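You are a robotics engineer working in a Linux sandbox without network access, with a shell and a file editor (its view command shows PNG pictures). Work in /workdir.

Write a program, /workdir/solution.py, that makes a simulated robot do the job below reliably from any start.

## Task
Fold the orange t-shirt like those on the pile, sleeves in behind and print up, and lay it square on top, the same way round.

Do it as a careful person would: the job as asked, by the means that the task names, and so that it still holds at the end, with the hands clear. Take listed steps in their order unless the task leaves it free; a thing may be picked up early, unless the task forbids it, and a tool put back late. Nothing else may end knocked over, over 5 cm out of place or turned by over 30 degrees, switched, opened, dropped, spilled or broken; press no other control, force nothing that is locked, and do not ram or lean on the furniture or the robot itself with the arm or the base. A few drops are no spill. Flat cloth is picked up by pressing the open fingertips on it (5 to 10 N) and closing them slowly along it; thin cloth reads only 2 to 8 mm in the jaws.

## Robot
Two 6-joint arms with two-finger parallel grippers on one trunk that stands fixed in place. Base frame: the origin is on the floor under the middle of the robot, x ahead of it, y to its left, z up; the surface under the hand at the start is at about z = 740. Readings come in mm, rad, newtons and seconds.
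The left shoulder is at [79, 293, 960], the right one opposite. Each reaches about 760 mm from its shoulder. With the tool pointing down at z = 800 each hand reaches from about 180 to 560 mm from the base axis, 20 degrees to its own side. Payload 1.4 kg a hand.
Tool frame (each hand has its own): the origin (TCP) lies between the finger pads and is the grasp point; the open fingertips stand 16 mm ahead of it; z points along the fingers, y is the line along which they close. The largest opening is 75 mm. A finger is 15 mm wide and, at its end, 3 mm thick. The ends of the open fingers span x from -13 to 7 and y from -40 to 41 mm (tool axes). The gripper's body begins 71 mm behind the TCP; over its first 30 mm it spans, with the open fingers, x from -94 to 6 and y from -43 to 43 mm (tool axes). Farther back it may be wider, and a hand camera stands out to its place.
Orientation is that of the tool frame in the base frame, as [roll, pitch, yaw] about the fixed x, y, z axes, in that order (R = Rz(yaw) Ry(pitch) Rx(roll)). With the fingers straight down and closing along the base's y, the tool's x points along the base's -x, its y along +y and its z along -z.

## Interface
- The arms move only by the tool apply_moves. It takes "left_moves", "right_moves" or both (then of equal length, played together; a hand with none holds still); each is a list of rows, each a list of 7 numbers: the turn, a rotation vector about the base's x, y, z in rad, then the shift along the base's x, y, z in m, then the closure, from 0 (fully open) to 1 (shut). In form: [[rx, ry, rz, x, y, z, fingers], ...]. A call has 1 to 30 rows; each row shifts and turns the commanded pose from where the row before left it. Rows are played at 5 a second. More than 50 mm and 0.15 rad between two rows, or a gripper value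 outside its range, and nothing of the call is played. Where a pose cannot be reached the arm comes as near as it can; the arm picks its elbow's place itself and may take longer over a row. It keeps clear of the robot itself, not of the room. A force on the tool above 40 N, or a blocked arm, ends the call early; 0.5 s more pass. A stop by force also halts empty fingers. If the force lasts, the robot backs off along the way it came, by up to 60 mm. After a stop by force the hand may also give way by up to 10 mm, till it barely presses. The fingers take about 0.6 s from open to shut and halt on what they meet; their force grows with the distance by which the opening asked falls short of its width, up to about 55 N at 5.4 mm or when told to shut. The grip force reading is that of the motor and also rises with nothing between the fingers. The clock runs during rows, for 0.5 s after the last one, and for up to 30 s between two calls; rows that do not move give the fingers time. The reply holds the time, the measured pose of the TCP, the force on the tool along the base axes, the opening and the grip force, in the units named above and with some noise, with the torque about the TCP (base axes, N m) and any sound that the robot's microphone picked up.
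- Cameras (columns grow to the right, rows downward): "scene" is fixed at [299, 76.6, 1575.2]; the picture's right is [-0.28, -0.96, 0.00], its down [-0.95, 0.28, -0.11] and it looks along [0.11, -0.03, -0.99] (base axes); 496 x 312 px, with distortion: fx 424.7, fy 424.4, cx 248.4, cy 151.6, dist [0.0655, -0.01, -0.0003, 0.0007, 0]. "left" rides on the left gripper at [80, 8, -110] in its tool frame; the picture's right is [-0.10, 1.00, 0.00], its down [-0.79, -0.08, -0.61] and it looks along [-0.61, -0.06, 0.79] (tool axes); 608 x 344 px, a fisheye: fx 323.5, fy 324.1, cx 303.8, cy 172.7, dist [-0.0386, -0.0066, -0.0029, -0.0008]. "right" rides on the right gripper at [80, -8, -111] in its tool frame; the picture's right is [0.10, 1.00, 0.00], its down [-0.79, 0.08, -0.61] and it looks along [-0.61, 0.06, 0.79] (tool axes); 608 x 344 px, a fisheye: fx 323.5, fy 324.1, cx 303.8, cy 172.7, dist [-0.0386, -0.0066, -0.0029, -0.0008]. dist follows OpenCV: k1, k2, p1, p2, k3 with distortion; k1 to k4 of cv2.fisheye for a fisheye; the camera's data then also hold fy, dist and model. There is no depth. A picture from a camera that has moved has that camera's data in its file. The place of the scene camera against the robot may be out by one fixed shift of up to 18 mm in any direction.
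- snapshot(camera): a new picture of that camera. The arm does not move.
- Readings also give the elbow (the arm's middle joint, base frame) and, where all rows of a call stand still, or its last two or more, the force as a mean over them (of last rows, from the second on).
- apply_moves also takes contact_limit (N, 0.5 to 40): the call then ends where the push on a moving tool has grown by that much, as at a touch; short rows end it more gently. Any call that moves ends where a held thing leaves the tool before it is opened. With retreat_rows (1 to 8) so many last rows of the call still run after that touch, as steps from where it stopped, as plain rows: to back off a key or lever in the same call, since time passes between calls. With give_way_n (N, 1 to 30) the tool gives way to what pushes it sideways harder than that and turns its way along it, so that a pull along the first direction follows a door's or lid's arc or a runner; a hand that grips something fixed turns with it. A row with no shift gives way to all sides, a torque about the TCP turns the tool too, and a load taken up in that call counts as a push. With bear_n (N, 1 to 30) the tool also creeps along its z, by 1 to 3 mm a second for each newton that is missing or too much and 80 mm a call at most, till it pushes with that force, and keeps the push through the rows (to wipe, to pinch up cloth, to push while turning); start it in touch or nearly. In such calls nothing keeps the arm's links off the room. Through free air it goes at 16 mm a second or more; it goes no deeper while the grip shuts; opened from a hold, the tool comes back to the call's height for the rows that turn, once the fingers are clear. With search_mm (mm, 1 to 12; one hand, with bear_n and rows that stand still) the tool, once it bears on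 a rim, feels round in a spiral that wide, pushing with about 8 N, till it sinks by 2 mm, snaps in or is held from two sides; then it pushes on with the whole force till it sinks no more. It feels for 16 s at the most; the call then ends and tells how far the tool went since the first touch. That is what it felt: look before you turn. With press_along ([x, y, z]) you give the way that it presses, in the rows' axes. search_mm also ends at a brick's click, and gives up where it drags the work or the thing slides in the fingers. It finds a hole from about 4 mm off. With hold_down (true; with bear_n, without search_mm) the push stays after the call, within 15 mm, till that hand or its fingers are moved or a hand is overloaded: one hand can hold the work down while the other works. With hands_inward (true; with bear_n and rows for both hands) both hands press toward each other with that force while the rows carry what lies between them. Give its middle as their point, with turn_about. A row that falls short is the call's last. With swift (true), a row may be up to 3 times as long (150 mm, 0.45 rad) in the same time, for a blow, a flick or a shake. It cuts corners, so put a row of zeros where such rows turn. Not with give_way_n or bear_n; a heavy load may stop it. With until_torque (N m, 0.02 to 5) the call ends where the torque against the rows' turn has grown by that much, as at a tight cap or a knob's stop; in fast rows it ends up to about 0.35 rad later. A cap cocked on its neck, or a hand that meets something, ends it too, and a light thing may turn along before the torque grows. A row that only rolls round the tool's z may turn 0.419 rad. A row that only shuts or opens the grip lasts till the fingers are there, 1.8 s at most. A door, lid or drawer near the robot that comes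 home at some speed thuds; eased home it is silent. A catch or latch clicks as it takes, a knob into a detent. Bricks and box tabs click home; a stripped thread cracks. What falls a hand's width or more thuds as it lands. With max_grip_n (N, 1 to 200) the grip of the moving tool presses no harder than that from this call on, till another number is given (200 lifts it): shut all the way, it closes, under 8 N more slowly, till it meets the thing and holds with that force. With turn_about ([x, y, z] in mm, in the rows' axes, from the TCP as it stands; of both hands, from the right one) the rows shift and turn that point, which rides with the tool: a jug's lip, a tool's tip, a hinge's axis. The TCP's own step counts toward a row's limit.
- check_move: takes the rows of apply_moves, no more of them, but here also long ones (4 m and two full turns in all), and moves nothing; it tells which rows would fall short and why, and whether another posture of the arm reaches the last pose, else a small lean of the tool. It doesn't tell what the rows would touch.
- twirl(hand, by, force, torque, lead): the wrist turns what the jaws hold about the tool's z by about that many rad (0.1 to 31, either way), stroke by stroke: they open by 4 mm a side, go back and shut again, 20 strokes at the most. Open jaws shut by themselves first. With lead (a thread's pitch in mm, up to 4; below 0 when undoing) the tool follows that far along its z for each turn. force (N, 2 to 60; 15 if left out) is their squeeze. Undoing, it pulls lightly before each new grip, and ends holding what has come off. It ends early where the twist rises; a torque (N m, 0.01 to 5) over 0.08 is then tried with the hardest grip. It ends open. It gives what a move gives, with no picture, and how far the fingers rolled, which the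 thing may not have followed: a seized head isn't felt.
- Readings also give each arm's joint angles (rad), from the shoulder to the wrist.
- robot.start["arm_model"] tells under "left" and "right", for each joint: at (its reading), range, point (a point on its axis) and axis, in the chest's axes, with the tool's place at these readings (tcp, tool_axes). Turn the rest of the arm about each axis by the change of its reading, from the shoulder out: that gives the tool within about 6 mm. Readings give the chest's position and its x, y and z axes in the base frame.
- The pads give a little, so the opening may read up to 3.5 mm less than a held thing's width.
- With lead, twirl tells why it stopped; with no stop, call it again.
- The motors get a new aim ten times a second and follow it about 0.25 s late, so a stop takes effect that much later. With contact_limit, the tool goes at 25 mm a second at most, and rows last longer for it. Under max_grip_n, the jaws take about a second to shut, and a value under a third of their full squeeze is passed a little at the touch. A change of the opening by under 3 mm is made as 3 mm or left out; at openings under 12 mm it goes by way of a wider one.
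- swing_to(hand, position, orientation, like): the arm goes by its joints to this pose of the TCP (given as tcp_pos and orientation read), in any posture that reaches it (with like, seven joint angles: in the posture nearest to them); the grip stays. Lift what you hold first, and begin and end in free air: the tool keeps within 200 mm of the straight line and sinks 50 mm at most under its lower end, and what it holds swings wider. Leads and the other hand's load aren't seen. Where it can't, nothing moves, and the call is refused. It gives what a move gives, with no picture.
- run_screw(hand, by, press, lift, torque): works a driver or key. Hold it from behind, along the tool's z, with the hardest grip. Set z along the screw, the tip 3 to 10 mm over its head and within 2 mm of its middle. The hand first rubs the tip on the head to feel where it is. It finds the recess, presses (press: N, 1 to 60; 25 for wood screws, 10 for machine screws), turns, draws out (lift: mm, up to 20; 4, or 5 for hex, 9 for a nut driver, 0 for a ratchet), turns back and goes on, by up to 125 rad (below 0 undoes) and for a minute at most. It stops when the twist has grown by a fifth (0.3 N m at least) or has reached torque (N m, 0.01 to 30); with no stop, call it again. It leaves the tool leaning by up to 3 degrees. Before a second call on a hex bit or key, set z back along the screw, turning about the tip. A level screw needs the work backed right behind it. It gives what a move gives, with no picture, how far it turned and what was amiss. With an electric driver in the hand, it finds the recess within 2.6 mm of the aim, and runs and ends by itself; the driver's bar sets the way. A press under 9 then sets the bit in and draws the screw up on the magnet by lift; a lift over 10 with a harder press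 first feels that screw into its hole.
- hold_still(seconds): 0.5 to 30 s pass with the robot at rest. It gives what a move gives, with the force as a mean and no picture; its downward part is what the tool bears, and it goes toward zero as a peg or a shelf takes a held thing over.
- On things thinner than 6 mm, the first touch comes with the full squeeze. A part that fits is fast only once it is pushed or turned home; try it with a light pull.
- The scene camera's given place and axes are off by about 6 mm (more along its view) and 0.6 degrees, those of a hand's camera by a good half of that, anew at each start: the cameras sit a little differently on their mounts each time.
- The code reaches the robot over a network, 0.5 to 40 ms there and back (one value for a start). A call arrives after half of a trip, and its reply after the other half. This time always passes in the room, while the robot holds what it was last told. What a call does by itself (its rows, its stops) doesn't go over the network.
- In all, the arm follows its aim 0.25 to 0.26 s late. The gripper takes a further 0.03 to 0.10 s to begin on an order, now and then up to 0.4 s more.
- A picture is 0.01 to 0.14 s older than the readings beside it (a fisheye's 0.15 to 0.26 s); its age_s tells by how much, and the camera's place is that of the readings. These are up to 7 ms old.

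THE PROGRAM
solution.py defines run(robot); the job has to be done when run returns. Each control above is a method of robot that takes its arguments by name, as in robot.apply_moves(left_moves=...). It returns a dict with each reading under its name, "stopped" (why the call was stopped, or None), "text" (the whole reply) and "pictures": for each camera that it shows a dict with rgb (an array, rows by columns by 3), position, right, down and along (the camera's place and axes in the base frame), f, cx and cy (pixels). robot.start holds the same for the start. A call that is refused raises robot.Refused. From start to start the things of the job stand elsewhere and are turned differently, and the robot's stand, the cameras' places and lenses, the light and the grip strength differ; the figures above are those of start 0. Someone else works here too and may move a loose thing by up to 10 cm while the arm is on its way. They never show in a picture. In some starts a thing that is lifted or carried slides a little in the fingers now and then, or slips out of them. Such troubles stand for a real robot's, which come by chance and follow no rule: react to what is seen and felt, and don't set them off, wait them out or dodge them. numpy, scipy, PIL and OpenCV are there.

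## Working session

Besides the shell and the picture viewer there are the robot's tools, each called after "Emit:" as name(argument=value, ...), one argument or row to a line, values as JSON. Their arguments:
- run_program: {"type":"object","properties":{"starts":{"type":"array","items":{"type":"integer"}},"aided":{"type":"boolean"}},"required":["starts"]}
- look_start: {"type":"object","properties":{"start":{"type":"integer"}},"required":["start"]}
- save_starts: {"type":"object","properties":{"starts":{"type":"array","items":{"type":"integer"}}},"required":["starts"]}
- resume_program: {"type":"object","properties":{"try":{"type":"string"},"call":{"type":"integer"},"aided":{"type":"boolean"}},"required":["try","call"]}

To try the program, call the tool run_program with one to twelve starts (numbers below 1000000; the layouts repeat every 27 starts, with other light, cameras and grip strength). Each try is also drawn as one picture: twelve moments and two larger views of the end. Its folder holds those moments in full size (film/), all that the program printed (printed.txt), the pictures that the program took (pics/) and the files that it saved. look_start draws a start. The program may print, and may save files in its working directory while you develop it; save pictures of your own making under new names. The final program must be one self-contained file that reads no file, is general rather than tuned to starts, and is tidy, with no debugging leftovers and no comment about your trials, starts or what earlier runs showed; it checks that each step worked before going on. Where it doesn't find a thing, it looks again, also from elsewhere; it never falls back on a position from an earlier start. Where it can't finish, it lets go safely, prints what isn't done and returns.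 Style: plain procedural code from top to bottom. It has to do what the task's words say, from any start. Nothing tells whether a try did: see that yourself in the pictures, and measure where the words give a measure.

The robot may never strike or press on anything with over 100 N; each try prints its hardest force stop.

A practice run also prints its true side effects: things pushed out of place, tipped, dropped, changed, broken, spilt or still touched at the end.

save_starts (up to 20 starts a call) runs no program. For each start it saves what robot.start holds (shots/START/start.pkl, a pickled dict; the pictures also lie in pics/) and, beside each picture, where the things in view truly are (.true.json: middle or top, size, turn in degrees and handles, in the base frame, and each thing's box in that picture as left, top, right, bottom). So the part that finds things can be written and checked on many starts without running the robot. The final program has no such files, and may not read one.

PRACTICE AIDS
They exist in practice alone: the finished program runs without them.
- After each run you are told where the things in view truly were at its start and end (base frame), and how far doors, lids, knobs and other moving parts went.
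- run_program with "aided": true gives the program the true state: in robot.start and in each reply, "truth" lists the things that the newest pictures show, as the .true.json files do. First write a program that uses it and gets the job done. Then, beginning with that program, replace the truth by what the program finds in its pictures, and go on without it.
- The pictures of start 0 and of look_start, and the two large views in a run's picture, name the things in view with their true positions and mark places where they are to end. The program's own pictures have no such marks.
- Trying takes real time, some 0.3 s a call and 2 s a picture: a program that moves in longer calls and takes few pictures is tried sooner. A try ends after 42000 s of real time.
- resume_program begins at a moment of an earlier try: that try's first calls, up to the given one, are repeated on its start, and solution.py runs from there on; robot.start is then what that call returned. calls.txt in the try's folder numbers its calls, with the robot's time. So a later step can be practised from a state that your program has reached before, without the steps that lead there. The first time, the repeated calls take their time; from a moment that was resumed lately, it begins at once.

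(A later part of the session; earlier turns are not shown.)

```bash
cd /workdir/dev; cat main.py
```

```text
# ---------------------------------------------------------------- finding the shirt and the pile

DEPTH, LEAN, ASIDE, INSIDE, CLOSE, HELD, DROP, ALL_LAYERS, RISE, TOUCH, BIAS, JAWS, SINK, TOE, CANT = 32, 52, 22, 27, 26, 172, 28, 4.9, .3, 6, 14, 54, .55, 0, 26


def survey():
    """Find the open shirt and, from its outline in several views, the errors of the arms and cameras."""
    state['error'] = {name: np.zeros(len(spread)) for name, spread in SPREAD.items()}
    views = [look(hand) for hand in SIDE]
    park()
    views.append(look('scene'))
    shirt = match_outline(views, SHIRT, np.array([260., 0, 0]), FLAT, reach=400, spin=180)
    shirt = fit_outline(views[-1:], SHIRT, shirt, FLAT, ['scene'], (30, 15, 8))[0]
    log('coarse', shirt)  #DEV
    for along, across, z, yaw in (60, 210, 900, 15), (230, 180, 890, -80), (300, 280, 815, 0), (50, 190, 815, 75):
        goals = {}
        for hand, side in SIDE.items():
            tip = place(shirt, along, side * across, z)
            tip[0] = max(tip[0], 290)
            goals[hand] = (*reaching(hand, tip, tool(free_yaw(hand, tip, shirt[2] + side * yaw, 100))), 75)
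        go(goals, step=44)
        rest()
        views += [look(hand) for hand in SIDE]
    state['shirt'], share = fit_outline(views, SHIRT, shirt, FLAT, list(SPREAD), (60, 30, 15, 8))
    log('survey', state['shirt'], share, state['error'])  #DEV
    park()
    if share < .8:
        raise Trouble('the views of the shirt do not agree')


def find_pile():
    """Find the pile's top shirt; its frame has the origin in the middle of the fold edge."""
    stations = [place(state['pile'], 100, 0, PILE_TOP)] if 'pile' in state else []
    stations += [np.array([x, y * side, PILE_TOP]) for x, y in ((400, 430), (300, 380), (300, 560), (540, 450))
                 for side in (-1, 1)]
    extra, yaw = (20, state['pile'][2]) if state.get('laid') else (0, None)
    for station in stations:
        hand = HAND[np.sign(station[1])]
        pile, fits = find_print(look_at(hand, station, 0), station + UP * extra, 240, yaw), []
        while pile is not None and len(fits) < 3:
            middle = place(pile, 100, 0, PILE_TOP + extra)
            view = look_at(hand, middle, pile[2])
            pile = find_print(view, middle, yaw=yaw)
            if pile is not None:
                pile, share = fit_outline([view], FOLDED, pile, PILE + [0, extra])
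                log('pile', pile, share)  #DEV
                fits.append((share, pile))
                if share > .9 or extra:
                    break
        park([hand])
        share, pile = max(fits, key=lambda fit: fit[0], default=(0, None))
        if share > .5 - extra / 60:
            state['pile'] = pile
            return
    raise Trouble('the pile was not found')


# ---------------------------------------------------------------- folding

def sticking_out(view, shirt, side):
    """The (along, across) of the edge points on one side of the shirt that lie well beyond its fold line."""
    points = seen_edges([view], shirt, STRIP)[0] * [1, side]
    limit = np.interp(points[:, 0], [-20, 0, 220, 247, 341, 453, 473], [0, 185, 185, 225, 280, 100, 0])
    return points[(points[:, 1] > SIDE_FOLD + 35) & (points[:, 1] < limit)]


def fold_side(side):
    """Turn one side of the shirt, with its sleeve, in over the back."""
    hand, done = HAND[side], state['folded']
    scene = look('scene')
    outline = np.clip(SHIRT, [0, -WIDTH / 2 if -1 in done else -np.inf], [np.inf, WIDTH / 2 if 1 in done else np.inf])
    shirt = match_outline([scene], outline, state['shirt'], FLAT)
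    shirt = state['shirt'] = fit_outline([scene], SHIRT, shirt, FLAT)[0]
    log('refit', shirt)  #DEV
    along, across = state.get(('flap', side), (324, 248))
    inward = shirt[2] - 90 * side
    grasp = place(shirt, along, side * across), [inward + 180], tool(shirt[2], 5, inward)
    start = scoop({hand: grasp}, FLAT, 20, scene)[1][hand]
    along, across = within(shirt, start)
    end = place(shirt, along, 2 * side * SIDE_FOLD - across, start[2] + 24 + 5 * len(done))
    way = [(tip, tool(shirt[2])) for tip in arc(start + UP * 24, end, start[2] + 65)]
    try:
        lay_down({hand: way}, heading(inward), 45, shirt[2])
    except Trouble as trouble:
        print('While folding a side:', trouble)
        let_go()
    park([hand])
    scene = look('scene')
    plan_picture('step%d' % (len(done) + 1), [scene]); log(truth())  #DEV
    points = sticking_out(scene, shirt, side)
    if len(points) > 10:
        along = np.clip(points[points[:, 1].argmax(), 0], 30, 324)
        state['flap', side] = along, points[np.argsort(abs(points[:, 0] - along))[:6], 1].max()
        raise Trouble('a side of the shirt still sticks out')
    done.append(side)


def find_corner(views, guess, forward, side, levels):
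    """A near corner of cloth that stretches away along the bearing forward, and its two edges' outward bearings."""
    corner, edges = guess, [forward + 180 * side, forward + 90 * side]
    for edge, other in edges, edges[::-1]:
        corner = corner + heading(edge) * (edge_offset(views, corner - 28 * heading(other), edge, levels) or 0)
    return corner, edges


def turning(path, first, last):
    """The points of a path, each with tool axes that turn evenly from first to last."""
    spin = Rotation.from_matrix(last @ first.T).as_rotvec()
    return [(tip, cv2.Rodrigues(spin * (k + 1) / len(path))[0] @ first) for k, tip in enumerate(path)]


def fold_half():
    """Take the hem by both corners, draw the shirt within reach and lay the hem up to the collar."""
    views = look_over(state['shirt'], 220)
    plan_picture('strip', views)  #DEV
    strip = match_outline(views, box(440, WIDTH), state['shirt'], STRIP)
    strip, length, width = measure(views, strip, 440, WIDTH, STRIP)
    state['shirt'] = strip
    keep('sides', frame=strip)  #DEV
    if length < 380:
        raise Trouble('the shirt does not lie flat')
    grasps = {}
    for hand, side in SIDE.items():
        corner, edges = find_corner(views, place(strip, 0, side * width / 2), strip[2], side, STRIP)
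        yaw = free_yaw(hand, corner, strip[2] + 45 * side)
        grasps[hand] = corner, edges, lean(tool(yaw, 6, yaw - 90 * side), 24, yaw + 180)
    corners, tips = scoop(grasps, STRIP, 28, views[-1])

    forward = heading(strip[2])
    hem = within(strip, list(corners.values()))[:, 0].mean()
    (left_along, left_across), (right_along, right_across) = within(strip, [tips['left'], tips['right']])
    pull = max(0, (min(tip[0] for tip in tips.values()) - 235) / forward[0])
    drawn = max(0, pull - 14)       # the cloth stretches out before its far end follows
    reach = 2 * hem + HEM_FOLD - (left_along + right_along) / 2 - drawn
    log('hem', hem, left_along, left_across, right_along, right_across, 'pull', pull)  #DEV
    starts, ways = {}, {}
    for hand, side in SIDE.items():
        start, axes = starts[hand] = tips[hand] - pull * forward + UP * 14, pose(hand)[1]
        end = place(strip, reach, side * (left_across - right_across) / 2, tips[hand][2] + 34)
        yaw = free_yaw(hand, end, strip[2] + 80 * side)
        end += (.9 * (abs(yaw - strip[2]) - 74) + 7 * side) * forward       # skewed fingers stroke the hem farther
        ways[hand] = turning(arc(start, end, tips[hand][2] + 130, 14), axes, tool(yaw, 22, strip[2] - 90 * side))
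    carry({hand: [start] for hand, start in starts.items()})
    state['shirt'] = np.r_[place(strip, hem - pull, 0)[:2], strip[2]]
    try:
        lay_down(ways, forward, 38)
    except Trouble:
        put_back(starts, -forward)
        raise
    park()
    state['shirt'] = np.r_[place(state['shirt'], 215, 0)[:2], strip[2]]


# ---------------------------------------------------------------- laying the shirt on the pile

def find_packet():
    """Measure the folded shirt. Gives its length, its width and the views of it."""
    views = look_over(state['shirt'], LENGTH / 2)
    plan_picture('packet' if abs(wrapped(state['shirt'][2])) < 45 else 'turned' if abs(wrapped(state['shirt'][2])) > 150 else 'halfway', views, corner=place(state['shirt'], 115, 0)[:2] - 200, shape=(400, 400), z=752); log(truth())  #DEV
    packet = match_outline(views, box(LENGTH, WIDTH), state['shirt'], PACKET)
    packet, length, width = measure(views, packet, LENGTH, WIDTH, PACKET)
    keep('half' if abs(wrapped(packet[2])) < 45 else 'turned' if abs(wrapped(packet[2])) > 150 else 'halfway', frame=packet, pile=state['pile'], home=state.get('home'), length=length, width=width)  #DEV
    if abs(length - LENGTH) > 2 * TOLERANCE or abs(width - WIDTH) > 2 * TOLERANCE:
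        raise Trouble('the folded shirt is not the right size')
    state['shirt'] = packet
    return length, width, views


def turn_round():
    """Turn the packet till its fold edge is the far one, and slide it away from the pile's side of the table."""
    side = -int(np.sign(state['pile'][1]))
    for _ in range(6):
        length = find_packet()[0]
        packet = state['shirt']
        middle = place(packet, length / 2, 0, PACKET[1])
        spot, spin = np.array([606., 238. * side, PACKET[1]]), wrapped(180 + 9 * side - packet[2])
        log('TURN', (spot - middle).round(), round(spin))  #DEV
        if np.linalg.norm(spot - middle) < 28 and abs(spin) < 12:
            return
        if abs(spin) > 105:     # more than one roll of the wrist: the first half ends near the arm, where it turns freely
            spot[:2], spin = (470, 170 * side), spin / 2
        slide(HAND[side], middle, spot, 1.1 * spin)
        state['shirt'] = np.r_[(spot - length / 2 * heading(packet[2] + spin))[:2], packet[2] + spin]
    raise Trouble('the folded shirt could not be turned round')


def push_pile(goal, tolerance):
    """Push the pile sideways along a gentle curve till its middle and yaw are those of the goal."""
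    hand = HAND[np.sign(state['home'][1])]
    for _ in range(4):
        pile = state['pile']
        (along, across), yaw = within(goal, place(pile, LENGTH / 2, 0)), wrapped(pile[2] - goal[2])
        log('PILE error', round(along), round(across), round(yaw, 1))  #DEV
        if abs(across) < tolerance:
            return
        arc_end = along + across * np.tan(np.radians(yaw) / 2)
        leeway = across ** 2 / 2000
        start, end = np.array([along, across]), np.array([arc_end - np.clip(arc_end, -leeway, leeway), 0])
        third = np.sign(across) * np.linalg.norm(end - start) / 3
        curve = BPoly(np.array([[start], [start - third * heading(yaw + 90)[:2]], [end + [0, third]], [end]]), [0, 1])
        frames = []
        for share in np.linspace(0, 1, 3 + int(abs(third) / 8)):
            yaw = goal[2] + wrapped(bearing(third * curve(share, 1)) + 90)
            frames.append(np.r_[(place(goal, *curve(share)) - LENGTH / 2 * heading(yaw))[:2], yaw])
        try:
            state['pile'] = shove(hand, np.array(frames), np.sign(across))
        except Trouble as trouble:
            print('While pushing the pile:', trouble)
            log('TROUBLE', trouble)  #DEV
            let_go()
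        find_pile()
    raise Trouble('the pile does not slide as it should')


def fetch_pile():
    """Push the pile in along an arc till it lies beside the packet, where both hands reach over it."""
    if 'home' not in state:
        find_pile()
        state['home'] = np.r_[place(state['pile'], LENGTH / 2, 0)[:2], state['pile'][2]]
    home, side, goals = state['home'], np.sign(state['home'][1]), []
    clear = max(-5, 25 + side * place(state['shirt'], LENGTH + 125, -side * (WIDTH / 2 + 63))[1])    # room for a gripper
    for yaw in -side * np.arange(-31, 36, 2):
        y = side * (LENGTH / 2 * abs(heading(yaw)[1]) + WIDTH / 2 * heading(yaw)[0] + clear)
        x = home[0] - (y - home[1]) * np.tan(np.radians(yaw + home[2]) / 2)
        sharpness = np.radians(abs(yaw - home[2])) / max(abs(y - home[1]), 50)
        goals.append((max(2 * (405 - x), x - 405) + 2e4 * sharpness + .5 * side * yaw, x, y, yaw))
    log('fetch', clear, home, np.array(min(goals)))  #DEV
    push_pile(np.array(min(goals)[1:]), 25)


def laying_ways(frame, pinches, level, lead):
    """The hands' ways that lift the packet till it hangs, carry it over a frame and lay it out there, fold edge first.

    The pinches tell where each hand holds it, as (along from the fold edge, across)."""
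    ways, back = {}, -60 * heading(bearing(pose('left')[0] - pose('right')[0]) - 90)
    for hand, (along, across) in pinches.items():
        tip, axes = pose(hand)
        inward = frame[2] - 90 * SIDE[hand]
        upright, hanging = tool(inward, 26, inward), place(frame, lead, across, level + along + 44)
        lifted = np.r_[(tip + back)[:2], hanging[2]]
        ways[hand] = turning(np.linspace(tip, lifted, 13)[1:], axes, upright)
        ways[hand] += [(point, upright) for point in np.linspace(lifted, hanging, 13)[1:]]
        ways[hand] += [(place(frame, at, across, level + height), upright) for at, height in
                       ((lead, along + 16), (along / 2 - 12, along / 2 + 25), (along - 35, DROP + 6),
                        (along - 24, DROP), (along - 12, DROP), (along, DROP))]
    return ways


def lay_on_pile():
    """Lift the packet by both corners of its open end till it hangs, and lay it out on the pile with the print up.

    It is first laid out on the bare table and not let go, where its edges show how it sits in the fingers."""
    length, width, views = find_packet()
    packet, pile = state['shirt'], state['pile']
    away = wrapped(packet[2] + 180)
    grasps = {}
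    for hand, side in SIDE.items():
        corner, edges = find_corner(views, place(packet, length - 12, -side * width / 2), away, side, PACKET)
        grasps[hand] = corner, edges, lying(hand, corner, away)
    corners, tips = clasp(grasps, away, views[-1], JAWS)

    starts = {hand: (tips[hand] + UP * 14, pose(hand)[1]) for hand in SIDE}
    trial = np.r_[(sum(tips.values()) / 2 - (HELD + 78) * heading(away))[:2], away]
    pinches = {hand: (HELD - .7 * ((tips[hand] - corners[hand]) @ heading(away) - 60), within(trial, tips[hand])[1])
               for hand in SIDE}
    log('pinch', trial, {h: np.round(p) for h, p in pinches.items()})  #DEV
    try:
        ways = laying_ways(trial, pinches, TABLE, -42)
        for hand, way in ways.items():
            way.append((way[-1][0] + 25 * heading(away), way[-1][1]))
        for part in slice(4), slice(4, 12), slice(12, 24), slice(24, -3), slice(-3, None):
            carry({hand: way[part] for hand, way in ways.items()})
            if part.stop in (4, 24): rest(); shot(*SIDE)  #DEV
        rest()
        scene = look('scene')
        plan_picture('trial', [scene], corner=place(trial, 130, 0)[:2] - 200, shape=(400, 400), z=752); log('TRIAL', truth()); shot(*SIDE)  #DEV
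        seen, _, _ = measure([scene], np.r_[place(trial, 50, 0)[:2], away], length, width, PACKET)
        for hand in SIDE:
            (tip, axes), nominal = pose(hand), np.array(pinches[hand])
            wrap = BIAS + 20 * axes[:, 2] @ heading(away)       # cloth taken up by the bend round the fingertips
            pinches[hand] = nominal + np.clip(within(seen, tip) + [wrap, 0] - nominal, -30, 30)
            log('wrap', round(wrap))  #DEV
            log('pinch', hand, nominal.round(), pose(hand)[0].round(), within(seen, pose(hand)[0]).round())  #DEV
        keep('trial', frame=seen, pile=pile, home=state['home'], pinches=pinches)  #DEV
        ways = laying_ways(pile, pinches, PILE_TOP, 3)
        for part in slice(12), slice(12, 24):
            carry({hand: way[part] for hand, way in ways.items()})
    except Trouble:
        put_back(starts, -heading(away))
        raise
    rest()
    shot('left', 'right', 'scene'); log(truth()); log('TOP', truth('folded orange t-shirt'))  #DEV
    keep('hang', frame=packet, pile=pile, home=state['home'], ways=ways)  #DEV
    lay_down({hand: way[24:] for hand, way in ways.items()}, heading(pile[2]) + RISE * UP, 45)
    state['laid'] = True
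    park()
    final(pile, 'laid')  #DEV


def return_pile():
    """Push the pile back to where it stood."""
    push_pile(state['home'], 25)
    final(state['pile'])  #DEV


def check_pile():
    """Make sure that the shirt on top shows its print in the middle and keeps to the pile's edges."""
    pile = state['pile']
    middle = place(pile, 100, 0, PILE_TOP + 20)
    view = look_at(HAND[np.sign(pile[1])], middle, pile[2])
    park()
    top = find_print(view, middle, yaw=pile[2])
    log('CHECK print', None if top is None else within(pile, top))  #DEV
    if top is None:
        raise Trouble('its print does not show')
    if abs(within(pile, top)).max() > TOLERANCE:
        raise Trouble('it does not lie square on the pile')


def attempt(name, step):
    """Try a step up to three times; tell whether it worked."""
    for _ in range(3):
        try:
            log('STEP', name)  #DEV
            step()
            return True
        except (Trouble, state['robot'].Refused) as trouble:
            print(f'Trouble in {name}: {trouble}')
            log('TROUBLE', trouble)  #DEV
            let_go()
    return False


def run(robot):
    state.update(robot=robot, reading=robot.start, folded=[], tints={camera: [] for camera in SPREAD},
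                 opening={hand: robot.start[hand + '_opening'] for hand in SIDE})
    variants(robot)  #DEV
    steps = [('finding the shirt', survey), ('finding the pile', find_pile),
             ('folding in the right side', lambda: fold_side(-1)), ('folding in the left side', lambda: fold_side(1)),
             ('folding the shirt in half', fold_half), ('turning the shirt round', turn_round),
             ('drawing the pile near', fetch_pile), ('laying the shirt on the pile', lay_on_pile),
             ('putting the pile back', return_pile), ('leaving the shirt square on the pile', check_pile)]
    for number, (name, step) in enumerate(steps):
        if not attempt(name, step):
            undone = [name for name, _ in steps[number:]]
            if step is not return_pile and 'putting the pile back' in undone:
                if 'home' not in state or attempt('putting the pile back', return_pile):
                    undone.remove('putting the pile back')
            print('Not done:', ', '.join(undone))
            return
    print('The shirt lies folded on the pile.')
```

```bash
cd /workdir/dev; cat devhead.py; echo ------; cat devtail.py; echo ------; cat rhead.py; echo -----; cat e19.py; echo ----; cat e20.py; echo; cat dry.py
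```

```text
import time, pickle, os, sys
import numpy as np
np.set_printoptions(precision=1, suppress=True, linewidth=200)
CENTRES={0:(529,-1),1:(456,-15),2:(508,68),3:(475,-42),4:(440,63),5:(528,-52),6:(473,43),7:(524,19),8:(449,44),9:(486,3),10:(513,11),11:(453,130),12:(496,42),13:(438,-129)}
def log(*a):
    with open('log.txt','a') as f: print(*a,file=f)
def trace(at,part):
    r=state['reading']; state['n']+=1
    nm=[sys._getframe(k).f_code.co_name for k in (2,3,4)]; nm=[x for x in nm if x not in ('go','carry')][0]
    out=f" c{state['n']} {nm} t={r['clock']:.0f}/{time.time()-state['t0']:.0f}"
    for h in part:
        p,R=pose(h); q,Q,w=at[h]
        out+=f" |{h[0]} {np.round(p).astype(int)} e={np.round(p-q).astype(int)} re={np.degrees(Rotation.from_matrix(R@Q.T).magnitude()):.0f} tilt={np.degrees(np.arccos(min(1,-R[2,2]))):.0f} op={r[h+'_opening']}"
    log(out)
    for l in r['text'].split('\n'):
        if 'joints allow' not in l and 'so far' not in l and (':' not in l[:45] or 'reach' in l or 'stop' in l or 'sound' in l): log('   !!',l.replace('out of reach, approached as far as the arm can','OOR')[:200])
def truth(name='orange t-shirt'):
    t=[x for x in (state.get('truth') or []) if x['name']==name]
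    return max(t,key=lambda x:x['centre'][2]) if t else None
def layout(robot):
    T=[x for x in robot.start['truth'] if x['name']=='orange t-shirt'][0]
    return min(CENTRES,key=lambda k:np.hypot(*(np.array(CENTRES[k])-T['centre'][:2])))
def plan_picture(name,views,corner=(130,-380),shape=(640,760),cell=1.,z=743):
    ims=[top_view(v,corner,shape,cell,z)[::-1,::-1] for v in views]
    cv2.imwrite(name+'.png',np.hstack(ims)[...,::-1])
def keep(name,**kw):
    pickle.dump(dict(error=state['error'],opening=state['opening'],n=state['n'],**kw),open(name+'.pkl','wb'))
    log('KEEP',name,'call',state['n'])
------


def variants(robot):
    global JAWS, LEAN, TOE, CANT
    st=layout(robot); LEAN,TOE,CANT=(52,4,25) if st in (0,1,4,9,10,11) else (51,17,17)
    state.update(n=0, t0=time.time(), shots=[]); log('LAYOUT',st,TOE)
def watch(pile):
    p=np.array([420,330,930.]); b=bearing(place(pile,130,0)-p)
    go({'left':(p,tool(b+15,33,b),75)},step=44)
def final(pile,name='final'):
    v=look_at('right',place(pile,105,0,800),pile[2]); T=truth(); P=truth('folded orange t-shirt'); log(T)
    c=place(pile,115,0)[:2]; t=top_view(v,c-200,(400,400),1,800); t=cv2.warpAffine(t,cv2.getRotationMatrix2D((200,200),-pile[2],1),(400,400))
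    cv2.rectangle(t,(200-95,200-115),(200+94,200+114),(0,255,0),1); cv2.imwrite(name+'.png',t[30:370,40:360][::-1,::-1,::-1])
    seen=pile
    if P:
        tp=np.r_[place(np.r_[P['centre'][:2],P['yaw']+90],-114.5,0)[:2],P['yaw']+90]; log('PILE now in seen frame',within(pile,tp[:2]).round(),round(tp[2]-pile[2],1),P['centre'][2]); pile=tp
    if T: log('RESULT corners',within(pile,np.array(T['corners'])).round().astype(int).tolist(),'own',within(pile,np.array(T['own_corners'])).round().astype(int).tolist(),'neck',within(pile,np.array(T['neck'])).round(),'top',T['top_z'])
    look_at('right',place(seen,105,0,800),seen[2]-80,330)
------


def resume(robot, pkl):
    d = pickle.load(open(pkl, 'rb'))
    state.update(robot=robot, reading=robot.start, error=d['error'], opening={h: 75 for h in SIDE}, tints={c: [] for c in SPREAD}, n=d['n'], t0=time.time(), shirt=d['frame'], pile=d['pile'], shots=[])
    return d
def observe(target, p, hand='left', tilt=33):
    p = np.array(p, float); b = bearing(target - p)
    go({hand: (p, tool(b, tilt, b), 75)}, step=44)
def shot(*cams):
    for c in cams:
        v = look(c); state.setdefault('shots', []).append(cv2.resize(v['rgb'][:, 80:524], (310, 240), interpolation=cv2.INTER_AREA) if c == 'left' else cv2.resize(v['rgb'][:, 80:524], (310, 240), interpolation=cv2.INTER_AREA) if c == 'right' else cv2.resize(v['rgb'][10:250, 130:440], (310, 240)))
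    S = state['shots'] + [np.zeros((240, 310, 3), np.uint8)] * (-len(state['shots']) % 6)
    cv2.imwrite('seq.png', np.vstack([np.hstack(S[k:k + 6]) for k in range(0, len(S), 6)])[..., ::-1])
-----


HANG = {209: 405, 198: 412, 206: 414, 199: 417, 204: 418, 203: 406}
def hang_state(robot):
    p = np.array(robot.start['left_tcp_pos'])
    best = None
    for st in HANG.values():
        d = pickle.load(open(f'/workdir/runs/045_start{st}/hang.pkl', 'rb'))
        e = np.linalg.norm(d['ways']['left'][23][0] - p)
        if best is None or e < best[0]: best = e, st
    d = resume(robot, f'/workdir/runs/045_start{best[1]}/hang.pkl'); state['opening'] = {h: 0 for h in SIDE}
    log('START', best)
    return d
def report(pile, name):
    park()
    v = look_at('right', place(pile, 105, 0, 800), pile[2] - 80, 330); T = truth(); P = truth('folded orange t-shirt')
    tp = np.r_[P['centre'][:2], P['yaw'] + 90]; f = np.r_[place(tp, -114.5, 0)[:2], tp[2]]
    t = top_view(v, tp[:2] - 200, (400, 400), 1, 800); t = cv2.warpAffine(t, cv2.getRotationMatrix2D((200, 200), -tp[2], 1), (400, 400))
    t = np.clip(255 * (t / np.percentile(t[..., 0], 85) * .8) ** .8, 0, 255).astype(np.uint8)
    cv2.rectangle(t, (200 - 95, 200 - 115), (200 + 94, 200 + 114), (0, 255, 0), 1)
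    t = cv2.resize(t[50:350, 50:350][::-1, ::-1, ::-1], (450, 450), interpolation=cv2.INTER_CUBIC); cv2.putText(t, name, (3, 15), 0, .6, (0, 255, 255), 2)
    state.setdefault('tiles', []).append(t); cv2.imwrite('rep.png', np.hstack(state['tiles']))
    c = sorted(within(f, np.array(T['corners'])).round().astype(int).tolist())
    log('REP', name, 'piece', within(pile, f[:2]).round(), round(tp[2] - pile[2]), P['centre'][2], 'corners', c, 'hem', within(f, np.array(T['own_corners'][:2])).round().tolist(), 'neck', within(f, np.array(T['neck'])).round(), T['neck'][2], 'top', T['top_z'], 'z', T['centre'][2])
    park(['right'])
def stroke(pile, at, across, height, length, out, force=0):
    def poses(a, c, h):
        return {hand: (*reaching(hand, place(pile, a, side * c, PILE_TOP + h), tool(pile[2] - 90 * side, 26, pile[2] - 90 * side)), 20) for hand, side in SIDE.items()}
    go(poses(at, across + 40, 120), step=44)
    go(poses(at, across, 50)); go(poses(at, across, 32), step=10)
    if force:
        touch_down(SIDE, force)
        creep({hand: pose(hand)[0] + length * heading(pile[2]) + out * side * heading(pile[2] + 90) for hand, side in SIDE.items()})
    else:
        go(poses(at, across, height), step=8)
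        go(poses(at + length, across + out, height), step=8)
    shot(*SIDE)
    go({hand: (pose(hand)[0] + 60 * UP, None, None) for hand in SIDE}, step=20)
def run(robot):
    d = hang_state(robot); pile = d['pile']
    lay_down({hand: way[24:] for hand, way in d['ways'].items()}, heading(pile[2]) + RISE * UP, 45)
    stroke(pile, 145, 52, 0, 32, 6, 2)
    report(pile, 'creep32')
    stroke(pile, 145, 52, 17, 35, 6)
    report(pile, 'h17')
    stroke(pile, 145, 52, 0, 32, 0, 2)
    report(pile, 'creep32')
----


def run(robot):
    state.update(robot=robot, reading=robot.start, folded=[], tints={camera: [] for camera in SPREAD},
                 opening={hand: robot.start[hand + '_opening'] for hand in SIDE}, n=0, t0=time.time(), shots=[])
    state['error'] = {name: np.zeros(len(spread)) for name, spread in SPREAD.items()}
    away = 9; fr = np.r_[606, 238, away]; op = 57
    for T, S, P, touch in (4, 25, 52, 6), (18, 15, 58, 6), (18, 15, 58, 3), (24, 9, 58, 6), (18, 15, 62, 6), (28, 5, 56, 6):
        log('VARIANT', T, S, P, touch)
        A, lower = {}, {}
        for hand, side in SIDE.items():
            toward = away - T * side; inward = toward - 90 * side
            A[hand] = within_roll(hand, place(fr, -100, side * 67, 760), lean(tool(inward, S, inward), P, toward))
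            lower[hand] = -op / 2 * A[hand][:, 1] * np.sign(A[hand][2, 1])
        at = lambda h, depth, inset, height: place(fr, -100 + depth, SIDE[h] * (98 - inset), 750 + height) - lower[h]
        for height in 100, 64, 48:
            go({h: (at(h, -18, 22, height), A[h], op) for h in SIDE}, step=44)
        go({h: (at(h, -18, 22, 16), A[h], op) for h in SIDE}, step=12)
        touch_down(SIDE, touch)
        creep({h: at(h, 32, 27, 0) for h in SIDE})
        go({h: (pose(h)[0] + lower[h] * [1, 1, .62] + 26 * heading(away), None, 6) for h in SIDE}, rows=7, **pressing(2))
        go({h: (pose(h)[0] + UP * 70, None, None) for h in SIDE})

from fake import *
open('log.txt','w')
for st in map(int,sys.argv[1:]):
    R=Fake(st); R.Refused=KeyError; d=pickle.load(open(f'/workdir/runs/009_start{st}/survey.pkl','rb')); frame=d['frame']; S.log('=====',st); S.state.clear()
    pile=pickle.load(open(f'/workdir/runs/011_start{st}/half.pkl','rb'))['pile']
    S.layout=lambda r:st; S.match_outline=lambda v,o,g,*a,**k:frame if k.get('spin') else g
    S.fit_outline=lambda v,o,f,*a,**k:(f,1.); S.find_pile=lambda:S.state.setdefault('pile',pile)
    S.find_print=lambda v,near,*a,**k:S.state['pile']; S.final=lambda *a:0; S.shot=lambda *a:0; S.plan_picture=lambda *a,**k:0
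    S.run(R)
```

```bash
cd /workdir/runs; ls | tail -30; grep -n "STEP putting" -A60 045_start418/log.txt | cut -c1-200
```

```text
044_start381
044_start382
044_start384
044_start385
044_start386
044_start387
044_start388
044_start389
044_start390
044_start391
045_start405
045_start406
045_start408
045_start409
045_start411
045_start412
045_start413
045_start414
045_start415
045_start416
045_start417
045_start418
046_start405
047_start405
048_start445
048_start472
048_start499
048_start526
048_start553
048_start580
236:STEP putting the pile back
237-PILE error 63 374 -21.5
238- c218 shove t=282/2978 |r [402  -3 870] e=[3 0 0] re=1 tilt=4 op=72.6
239- c219 shove t=283/2980 |r [397  -5 781] e=[-2 -2  1] re=1 tilt=6 op=72.6
240- c220 shove t=284/2982 |r [400  -1 757] e=[1 1 2] re=0 tilt=6 op=72.6
241- c221 touch_down t=285/2985 |r [403   2 745] e=[  3   4 -11] re=1 tilt=5 op=72.6
242- c222 touch_down t=287/2987 |r [403   2 740] e=[ 0  0 -5] re=0 tilt=5 op=74.9
243- c223 touch_down t=288/2991 |r [403   2 740] e=[0 0 0] re=0 tilt=5 op=74.9
244- c224 shove t=289/2993 |r [403  -4 741] e=[11 30 -4] re=6 tilt=2 op=74.9
245- c225 shove t=292/3034 |r [ 367 -119  739] e=[ 2  3 -7] re=0 tilt=6 op=74.9
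246- c226 shove t=294/3073 |r [ 345 -223  739] e=[ -4 -11  -4] re=3 tilt=8 op=74.9
247- c227 shove t=295/3088 |r [ 345 -240  739] e=[ 1 40 -3] re=3 tilt=7 op=74.9
248-   !! stopped in row 3 (right hand): the force on the tool passed its limit at 40 N (the readings are from after the stop); the commanded pose is now the measured one
249-TROUBLE a move was stopped (stopped in row 3 (right hand): the force on the tool passed its limit at 40 N (the readings are from after the stop); the commanded pose is now the measured one)
250- c228 let_go t=296/3102 |l [285 440 942] e=[0 0 0] re=0 tilt=2 op=74.9 |r [ 345 -239  739] e=[0 1 0] re=0 tilt=7 op=74.9
251- c229 park t=300/3124 |l [279 440 933] e=[-1  0  3] re=1 tilt=1 op=74.9 |r [ 278 -441  928] e=[-2 -1 -2] re=1 tilt=1 op=74.9
252- c230 look_at t=303/3126 |r [ 246 -132 1004] e=[0 0 4] re=1 tilt=1 op=74.9
253- c233 look_at t=306/3132 |r [ 255 -224 1012] e=[1 3 1] re=1 tilt=5 op=74.9
254-pile [ 245.6 -323.    -9.1] 0.5272727272727272
255- c236 park t=309/3136 |r [ 276 -439  930] e=[-4  1  0] re=0 tilt=0 op=74.9
256-PILE error 10 174 -17.6
257- c237 shove t=313/3141 |r [ 361 -212  870] e=[-1 -5  0] re=1 tilt=5 op=74.9
258- c238 shove t=314/3142 |r [ 368 -204  784] e=[6 3 4] re=1 tilt=5 op=74.9
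259- c239 shove t=315/3143 |r [ 361 -206  754] e=[-1  0 -1] re=0 tilt=6 op=74.9
260- c240 touch_down t=316/3145 |r [ 361 -206  741] e=[  0   0 -13] re=0 tilt=6 op=74.9
261- c241 touch_down t=318/3147 |r [ 362 -206  738] e=[ 0  0 -3] re=0 tilt=6 op=74.9
262- c242 touch_down t=319/3149 |r [ 362 -206  738] e=[0 0 0] re=0 tilt=6 op=74.9
263- c243 shove t=321/3151 |r [ 364 -219  739] e=[ 7 19 -4] re=3 tilt=3 op=74.9
264- c244 shove t=322/3169 |r [ 334 -306  739] e=[ 1 -7 -5] re=2 tilt=8 op=74.9
265- c245 shove t=324/3188 |r [ 323 -366  740] e=[-7 -6 -2] re=1 tilt=7 op=74.9
266- c246 shove t=326/3206 |r [ 333 -419  742] e=[-6 -2  0] re=1 tilt=7 op=74.9
267- c247 shove t=326/3213 |r [ 340 -420  743] e=[ 0 -3  0] re=1 tilt=7 op=74.9
268- c250 shove t=327/3224 |r [ 341 -394  755] e=[ 5 -4 -1] re=1 tilt=6 op=74.9
269- c251 shove t=328/3228 |r [ 330 -390  866] e=[-5  0 -4] re=1 tilt=6 op=74.9
270- c252 look_at t=333/3233 |r [ 250 -467 1005] e=[2 2 5] re=2 tilt=1 op=74.9
271- c255 look_at t=335/3237 |r [ 249 -417 1014] e=[ 1 -3  1] re=1 tilt=3 op=74.9
272-pile [ 238.3 -529.8    6.5] 0.5652173913043478
273- c258 park t=338/3241 |r [ 280 -440  935] e=[0 0 5] re=1 tilt=1 op=74.9
274-PILE error -22 1 -1.9
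275- c259 look_at t=340/3243 |r [ 243 -429 1003] e=[ 0  2 -9] re=2 tilt=2 op=74.9
276-{'name': 'orange t-shirt', 'centre': [345.0, -514.0, 794.0], 'corners': [[251.0, -426.0, 782.0], [252.0, -613.0, 794.0], [458.0, -601.0, 795.0], [451.0, -415.0, 785.0]], 'top_z': 819.0, 'own_corne
277-PILE now in seen frame [ 3. -6.] 1.5 771.0
278-RESULT corners [[25, 108], [0, -78], [205, -95], [224, 91]] own [[217, 77], [191, -62], [132, 35], [100, -10]] neck [209.   3.] top 819.0
279- c262 look_at t=342/3247 |r [ 313 -435  963] e=[-5  2  5] re=1 tilt=1 op=74.9
280-STEP leaving the shirt square on the pile
281- c265 look_at t=344/3250 |r [ 264 -419 1012] e=[ 8 -5 -2] re=1 tilt=4 op=74.9
282- c268 park t=347/3254 |l [279 439 928] e=[-1 -1 -2] re=1 tilt=1 op=74.9 |r [ 279 -440  934] e=[-1  0  4] re=1 tilt=1 op=74.9
283-CHECK print [-3.8  2.3]
```

```bash
cd /workdir/dev; cat crp.py; echo; cat bt.py; echo; cat t_low2.py; echo; cat fake.py; python3 bt.py 048
```

```text
import sys,re,numpy as np
run=sys.argv[1]
for st in sys.argv[2:]:
    X=open(f'/workdir/runs/{run}_start{st}/log.txt').read(); post=X.split('STEP laying')[1].split('\npinch')[0]
    m=np.array(re.findall(r'-?\d+\.?\d*',re.search('MEASURE.*',post)[0]),float); a=np.radians(m[2]+180); R=np.array([[np.cos(a),-np.sin(a)],[np.sin(a),np.cos(a)]])
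    print(st,re.search('LAYOUT.*',X)[0],'L,W',m[3:],[x.split('held ')[1] for x in re.findall('held .*',post)][:2])
    on=False; p0={}
    for l in post.split('\n'):
        if not l.startswith(' c'):
            if 'stop' in l: print('     ',l[:100])
            continue
        nm=l.split()[1]; on=on or nm=='touch_down'
        if not on: continue
        s=f'   {l.split()[0]:5} {nm:10}'; d={}
        for h,p,e,re_,t,op in re.findall(r'\|(\w) \[(.*?)\] e=\[(.*?)\] re=(\d+) tilt=(\d+) op=(\S+)',l):
            p=np.array(p.split(),float); e=np.array(e.split(),float); q=(p[:2]-m[:2])@R; e2=e[:2]@R
            d[h]=f' {h}: {q[0]+m[3]:4.0f} {q[1]:4.0f} z{p[2]:.0f} e {e2[0]:3.0f} {e2[1]:3.0f} t{t} o{op:5}'
        print(s+d.get('l',' '*41)+d.get('r',''))

import sys,re,glob,numpy as np
a=np.radians(9); R=np.array([[np.cos(a),-np.sin(a)],[np.sin(a),np.cos(a)]])
for D in sorted(glob.glob(f'/workdir/runs/{sys.argv[1]}_start*')):
    print(D)
    for part in open(D+'/log.txt').read().split('VARIANT')[1:]:
        L=part.split('\n'); S={'l':[], 'r':[]}; z0={}
        for l in L:
            if 'stopped' in l: S['l' if 'left hand' in l else 'r'].append('STOP')
            if not l.startswith(' c'): continue
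            nm=l.split()[1]
            for h,p,e in re.findall(r'\|(\w) \[(.*?)\] e=\[(.*?)\]',l):
                p=np.array(p.split(),float); e=np.array(e.split(),float)[:2]@R
                if nm=='touch_down': z0[h]=p[2]
                elif h in z0 and (nm=='creep' or 'op=' in l and len(S[h]) and not str(S[h][-1]).startswith('|')): S[h].append(('' if nm=='creep' else '|')+f'{e[0]:.0f},{e[1]:.0f}^{p[2]-z0[h]:.0f}')
        print('  ',L[0].ljust(12),'L',' '.join(S['l']).ljust(62),'R',' '.join(S['r']))

exec(open('devhead.py').read()); exec(open('core.py').read())
state['error']={n:np.zeros(len(s)) for n,s in SPREAD.items()}
box_=np.array([(x,y,z) for x in(-94,6) for y in(-43,43) for z in(-71,-101)],float)
J=57
def P(side,away,T,S,pitch):
    toward=away-T*side; inward=toward-90*side
    return lean(tool(inward,S,inward),pitch,toward)
for T,S,pitch in ((28,0,56),(28,5,58),(22,10,58),(18,15,58),(10,21,58),(10,21,62),(8,23,54),(16,18,56),(16,18,60)):
    a=P(1,0,T,S,pitch); y=a[:,1]*np.sign(a[2,1]); tip=J/2*y
    pts=tip+(box_-TIP)@a.T; cam=tip+(np.array([80,0,-110])-TIP)@a.T
    tw=np.degrees(np.arctan2(a[0,0],a[0,2]))
    s=f'T{T} S{S} P{pitch}: upper {np.round(J*y)} inner(from lower finger) {-pts[:,1].min():.0f} bodylow {pts[:,2].min():.0f} cam {np.round(cam)} xtilt {np.degrees(np.arcsin(a[2,0])):.0f} tilt {np.degrees(np.arccos(-a[2,2])):.0f} jam {a[0,2]/-a[2,2]:.2f} slope {np.degrees(np.arctan2(y[0],y[2])):.0f} twist {tw:.0f}'
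    for hand,side in SIDE.items():
        ok=[];rolls=[]
        for dx,dy,da in [(0,0,0)]+[(x,y_,d) for x,y_ in((25,0),(-25,0),(0,25),(0,-25)) for d in(-10,10)]:
            away=9+da; fr=np.r_[606+dx,238+dy,away]; a=P(side,away,T,S,pitch)
            tips=[place(fr,-100+d,side*67,758) for d in(0,60)]
            rolls.append(wrist_roll(hand,tips[0],a)); a=within_roll(hand,tips[0],a)
            ok.append(''.join('.' if in_reach(hand,t,a) else 'X' for t in tips))
        s+=f' | {hand[0]} roll {rolls[0]:.0f} ({min(rolls):.0f},{max(rolls):.0f}) '+' '.join(ok)
    print(s)

# dry run with a kinematic stand-in robot: catches code errors, prints poses
import sys,pickle,importlib.util,os,numpy as np
os.makedirs('/workdir/tmp/dry',exist_ok=True); os.chdir('/workdir/tmp/dry')
sp=importlib.util.spec_from_file_location('S','/workdir/solution.py'); S=importlib.util.module_from_spec(sp); sp.loader.exec_module(S)
from scipy.spatial.transform import Rotation as Rot
class Fake:
    def __init__(s,st):
        s.start=pickle.load(open(f'/workdir/shots/{st}/start.pkl','rb')); s.r={k:v for k,v in s.start.items() if k!='pictures'}; s.r['text']=''; s.r['stopped']=None; s.rows=0
    def apply_moves(s,**kw):
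        for h in ('left','right'):
            for row in kw.get(h+'_moves',[]):
                assert np.linalg.norm(row[:3])<=.15 and np.linalg.norm(row[3:6])<=.05,row
                s.r[h+'_tcp_pos']=np.array(s.r[h+'_tcp_pos'])+1000*np.array(row[3:6])
                s.r[h+'_orientation']=(Rot.from_rotvec(row[:3])*Rot.from_euler('xyz',s.r[h+'_orientation'])).as_euler('xyz')
                s.r[h+'_opening']=max(3,round(75*(1-row[6])))
                tip,ax=S.read_pose(h) if S.state['reading'] is s.r else (None,None)
                if tip is not None:
                    P,A=S.joints(h,tip,ax); q6=np.degrees(np.arccos(np.clip(-ax[:,0]@A[4],-1,1))); span=np.linalg.norm(P[3]-P[1])
                    if q6>116 or span>503 or tip[0]<200: S.log('   ?? limit',h,tip.round(),'q6',round(q6),'span',round(span))
            if 'bear_n' in kw and h+'_moves' in kw: s.r[h+'_tcp_pos'][2]+=745-S.read_pose(h)[0][2]
        s.r['clock']+=.2*max(len(v) for k,v in kw.items() if k.endswith('moves'))+.5
        return s.r
    def hold_still(s,**kw): return s.r
    def snapshot(s,camera):
        p=dict(s.start['pictures'][camera]); p['rgb']=np.zeros_like(p['rgb']); return {'pictures':{camera:p}}
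/workdir/runs/048_start445
    4 25 52 6   L -13,1^0 -11,1^-1 -11,1^-2 21,-2^6 -1,0^5 3,-0^0 -10,1^-1 -8,1^-2 19,-2^7 |-2,0^-13 R -4,6^2 STOP -1,2^2 -1,3^1 -1,3^1 |-0,-3^-19
    18 15 58 6  L -11,-0^0 8,-0^1 10,-1^10 -14,1^0 -4,1^0 18,-1^1 |-7,-2^-21     R -5,6^0 -2,5^1 -1,1^1 0,1^1 |1,-5^-20
    18 15 58 3  L -4,1^3 -2,0^0 -5,1^0 10,-1^1 |-0,-3^-20                        R -4,6^0 -1,4^0 -1,2^0 0,1^0 |2,-5^-22
    24 9 58 6   L -11,-0^0 7,-0^1 -8,0^-1 9,-0^0 -9,0^0 16,-1^4 -11,2^0 4,-1^0 4,0^3 |-2,-3^-21 R -1,4^1 1,3^1 0,2^1 |-7,0^-21
    18 15 62 6  L -6,-0^0 8,-1^5 -7,0^0 2,-0^0 |2,-1^-21                         R -2,3^0 1,2^0 0,2^0 |-1,-2^-22
    28 5 56 6   L -12,1^0 8,-0^1 -9,1^0 17,-2^3 -13,2^0 -7,0^0 13,-1^3 3,-0^2 -3,0^1 |5,-3^-17 R 0,3^1 1,1^1 0,1^0 |-1,-1^-20
/workdir/runs/048_start472
    4 25 52 6   L -13,1^-1 9,-1^1 -13,1^-1 15,-1^3 0,0^2 -2,0^0 2,-0^1 STOP 0,0^3 |-4,-0^-19 R -2,3^0 -1,3^0 -1,2^0 1,2^1 |-5,1^-17
    18 15 58 6  L -11,1^0 -12,1^1 STOP -3,0^1 -7,0^0 5,-1^1 0,0^1 |2,-3^-20      R -2,3^0 -10,3^3 -2,1^3 2,3^2 |-1,0^-19
    18 15 58 3  L -10,1^0 -13,1^1 STOP -4,1^0 1,-0^0 -9,1^1 STOP -4,1^1 -3,0^1 |5,-3^-18 R -1,4^0 -12,3^3 -2,1^2 2,3^2 |-2,1^-6
    24 9 58 6   L -10,1^0 9,-1^5 -1,1^0 6,0^6 |-3,-2^-15                         R -5,8^1 -2,5^1 0,1^1 0,0^2 |4,-7^-20
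    18 15 62 6  L -9,0^3 STOP -4,-0^0 1,1^1 -0,-1^1 5,-1^1 |-3,-1^-22            R -5,7^3 -2,1^2 -1,4^2 0,3^2 |-1,-2^-20
    28 5 56 6   L -12,1^0 9,-1^1 -10,1^0 18,-2^1 -12,1^0 11,-2^9 -9,0^1 3,-0^1 |1,-1^-19 R -5,6^0 -2,5^0 0,1^0 2,-1^1 |-0,-1^-19
/workdir/runs/048_start499
    4 25 52 6   L -13,0^-1 9,-0^0 -13,1^-1 13,-0^1 0,0^0 -9,1^-1 8,-1^0 -13,2^-2 15,-1^3 0,0^1 -5,1^0 |2,-0^-18 R -2,4^0 0,3^1 -1,2^1 |-6,-2^-18 STOP |-1,-2^44
    18 15 58 6  L -8,0^1 -1,0^1 2,1^1 8,-0^8 |-4,-1^-18                          R -1,3^1 0,1^0 0,1^0 |-3,-2^-21
    18 15 58 3  L -5,-0^1 -1,0^1 8,-0^7 |-5,-0^-20                               R -1,2^1 1,2^0 1,2^1 |-3,-1^-21
    24 9 58 6   L -10,1^0 2,-0^1 5,-1^0 7,-0^6 |-4,-0^-21                        R -4,7^-1 -1,2^0 0,2^0 0,2^0 |6,-7^-18
    18 15 62 6  L -9,0^3 STOP -5,1^1 6,-1^3 0,0^3 |-2,-1^-21                     R -6,6^2 -1,0^1 -1,4^1 0,2^1 |3,-4^-20
    28 5 56 6   L -10,1^1 8,-1^1 8,-1^9 |-4,-0^-19                               R -4,6^0 -2,3^0 0,1^1 0,2^1 |4,-8^-20
/workdir/runs/048_start526
    4 25 52 6   L -3,-1^3 -8,1^0 4,0^1 STOP -7,1^0 4,-1^1 |-0,-1^-16             R -2,3^0 0,2^0 1,4^5 |-3,0^-7
    18 15 58 6  L -10,1^2 STOP -5,1^1 -4,-0^1 10,-1^10 -6,-0^1 2,-0^1 |2,-2^-20  R -4,4^3 -3,1^3 2,3^2 1,3^3 |-2,-1^-20
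    18 15 58 3  L -8,1^0 4,-1^0 7,-1^3 -5,-0^0 1,-0^0 |2,-2^-20                  R -2,4^0 0,2^0 1,2^1 |-2,-1^-21
    24 9 58 6   L -8,0^0 2,-0^0 -1,0^1 STOP -6,1^0 5,-1^2 |-3,-2^-20             R -6,6^0 -1,4^1 0,2^3 -1,1^2 |1,3^-18
    18 15 62 6  L -5,-1^0 -2,0^0 6,0^3 -1,1^0 |2,-1^-19                          R -4,7^0 -2,3^0 0,2^0 0,1^0 |4,-9^-22
    28 5 56 6   L -8,1^0 8,-1^5 -4,1^0 3,-0^1 |-0,-1^-20                         R -5,7^0 -2,5^1 -1,2^1 0,0^1 |4,-8^-20
/workdir/runs/048_start553
    4 25 52 6   L 2,-0^1 0,0^2 -6,1^2 STOP -4,1^1 |1,-0^-19                      R -2,3^0 0,3^1 2,4^4 |-4,-0^-15
    18 15 58 6  L -8,0^3 STOP -6,-0^1 0,0^2 1,-0^1 -1,0^1 |2,-2^-20              R -2,4^2 -3,2^2 2,2^1 |-3,-1^-21
    18 15 58 3  L -7,1^-1 6,-1^2 1,-0^2 -4,1^0 |1,-2^-21                         R -2,3^0 0,2^0 0,2^0 |-2,-1^-22
    24 9 58 6   L -6,1^3 STOP -4,-0^1 4,-1^3 2,-0^1 |-3,-2^-21                   R -6,5^2 -2,0^2 -2,5^2 -1,4^2 |2,-5^-20
    18 15 62 6  L -1,0^0 0,0^1 0,0^1 |-1,-1^-21                                  R -5,6^1 -2,4^1 0,1^1 0,1^1 |2,-6^-21
    28 5 56 6   L -10,1^2 STOP -5,-0^0 1,-0^2 -2,0^0 5,-1^3 |-1,-1^-18           R -8,3^2 -2,0^2 -2,3^2 -1,3^2 |-0,-1^-19
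/workdir/runs/048_start580
    4 25 52 6   L -9,0^0 9,-0^8 -9,0^0 4,0^1 |1,1^-19                            R -2,3^1 0,1^1 1,1^1 |-6,-2^-21
    18 15 58 6  L -6,-0^0 -1,0^0 0,0^0 8,1^7 |-4,-1^-16                          R -1,4^1 0,2^1 0,1^1 |-2,-3^-21
    18 15 58 3  L -7,0^2 STOP -4,-0^1 -4,-0^1 2,-0^1 5,-1^3 |-2,-2^-20           R -0,4^4 -2,2^4 2,2^2 1,2^2 |-1,-2^-19
    24 9 58 6   L -6,1^0 -1,0^0 -4,1^1 STOP -9,0^0 9,-0^9 |-4,-2^-15             R -3,5^1 -5,6^1 -2,4^3 -3,1^2 -2,3^3 |2,-2^-18
    18 15 62 6  L 1,-0^1 3,-0^1 -3,0^0 |-0,-1^-21                                R -3,6^1 -1,4^1 0,1^1 0,1^1 |4,-7^-19
    28 5 56 6   L -6,1^-1 -2,-1^0 2,-0^-1 6,-1^0 |-1,-2^-20                      R -4,6^0 -1,2^1 -2,2^1 2,-1^1 |2,-4^-20
```

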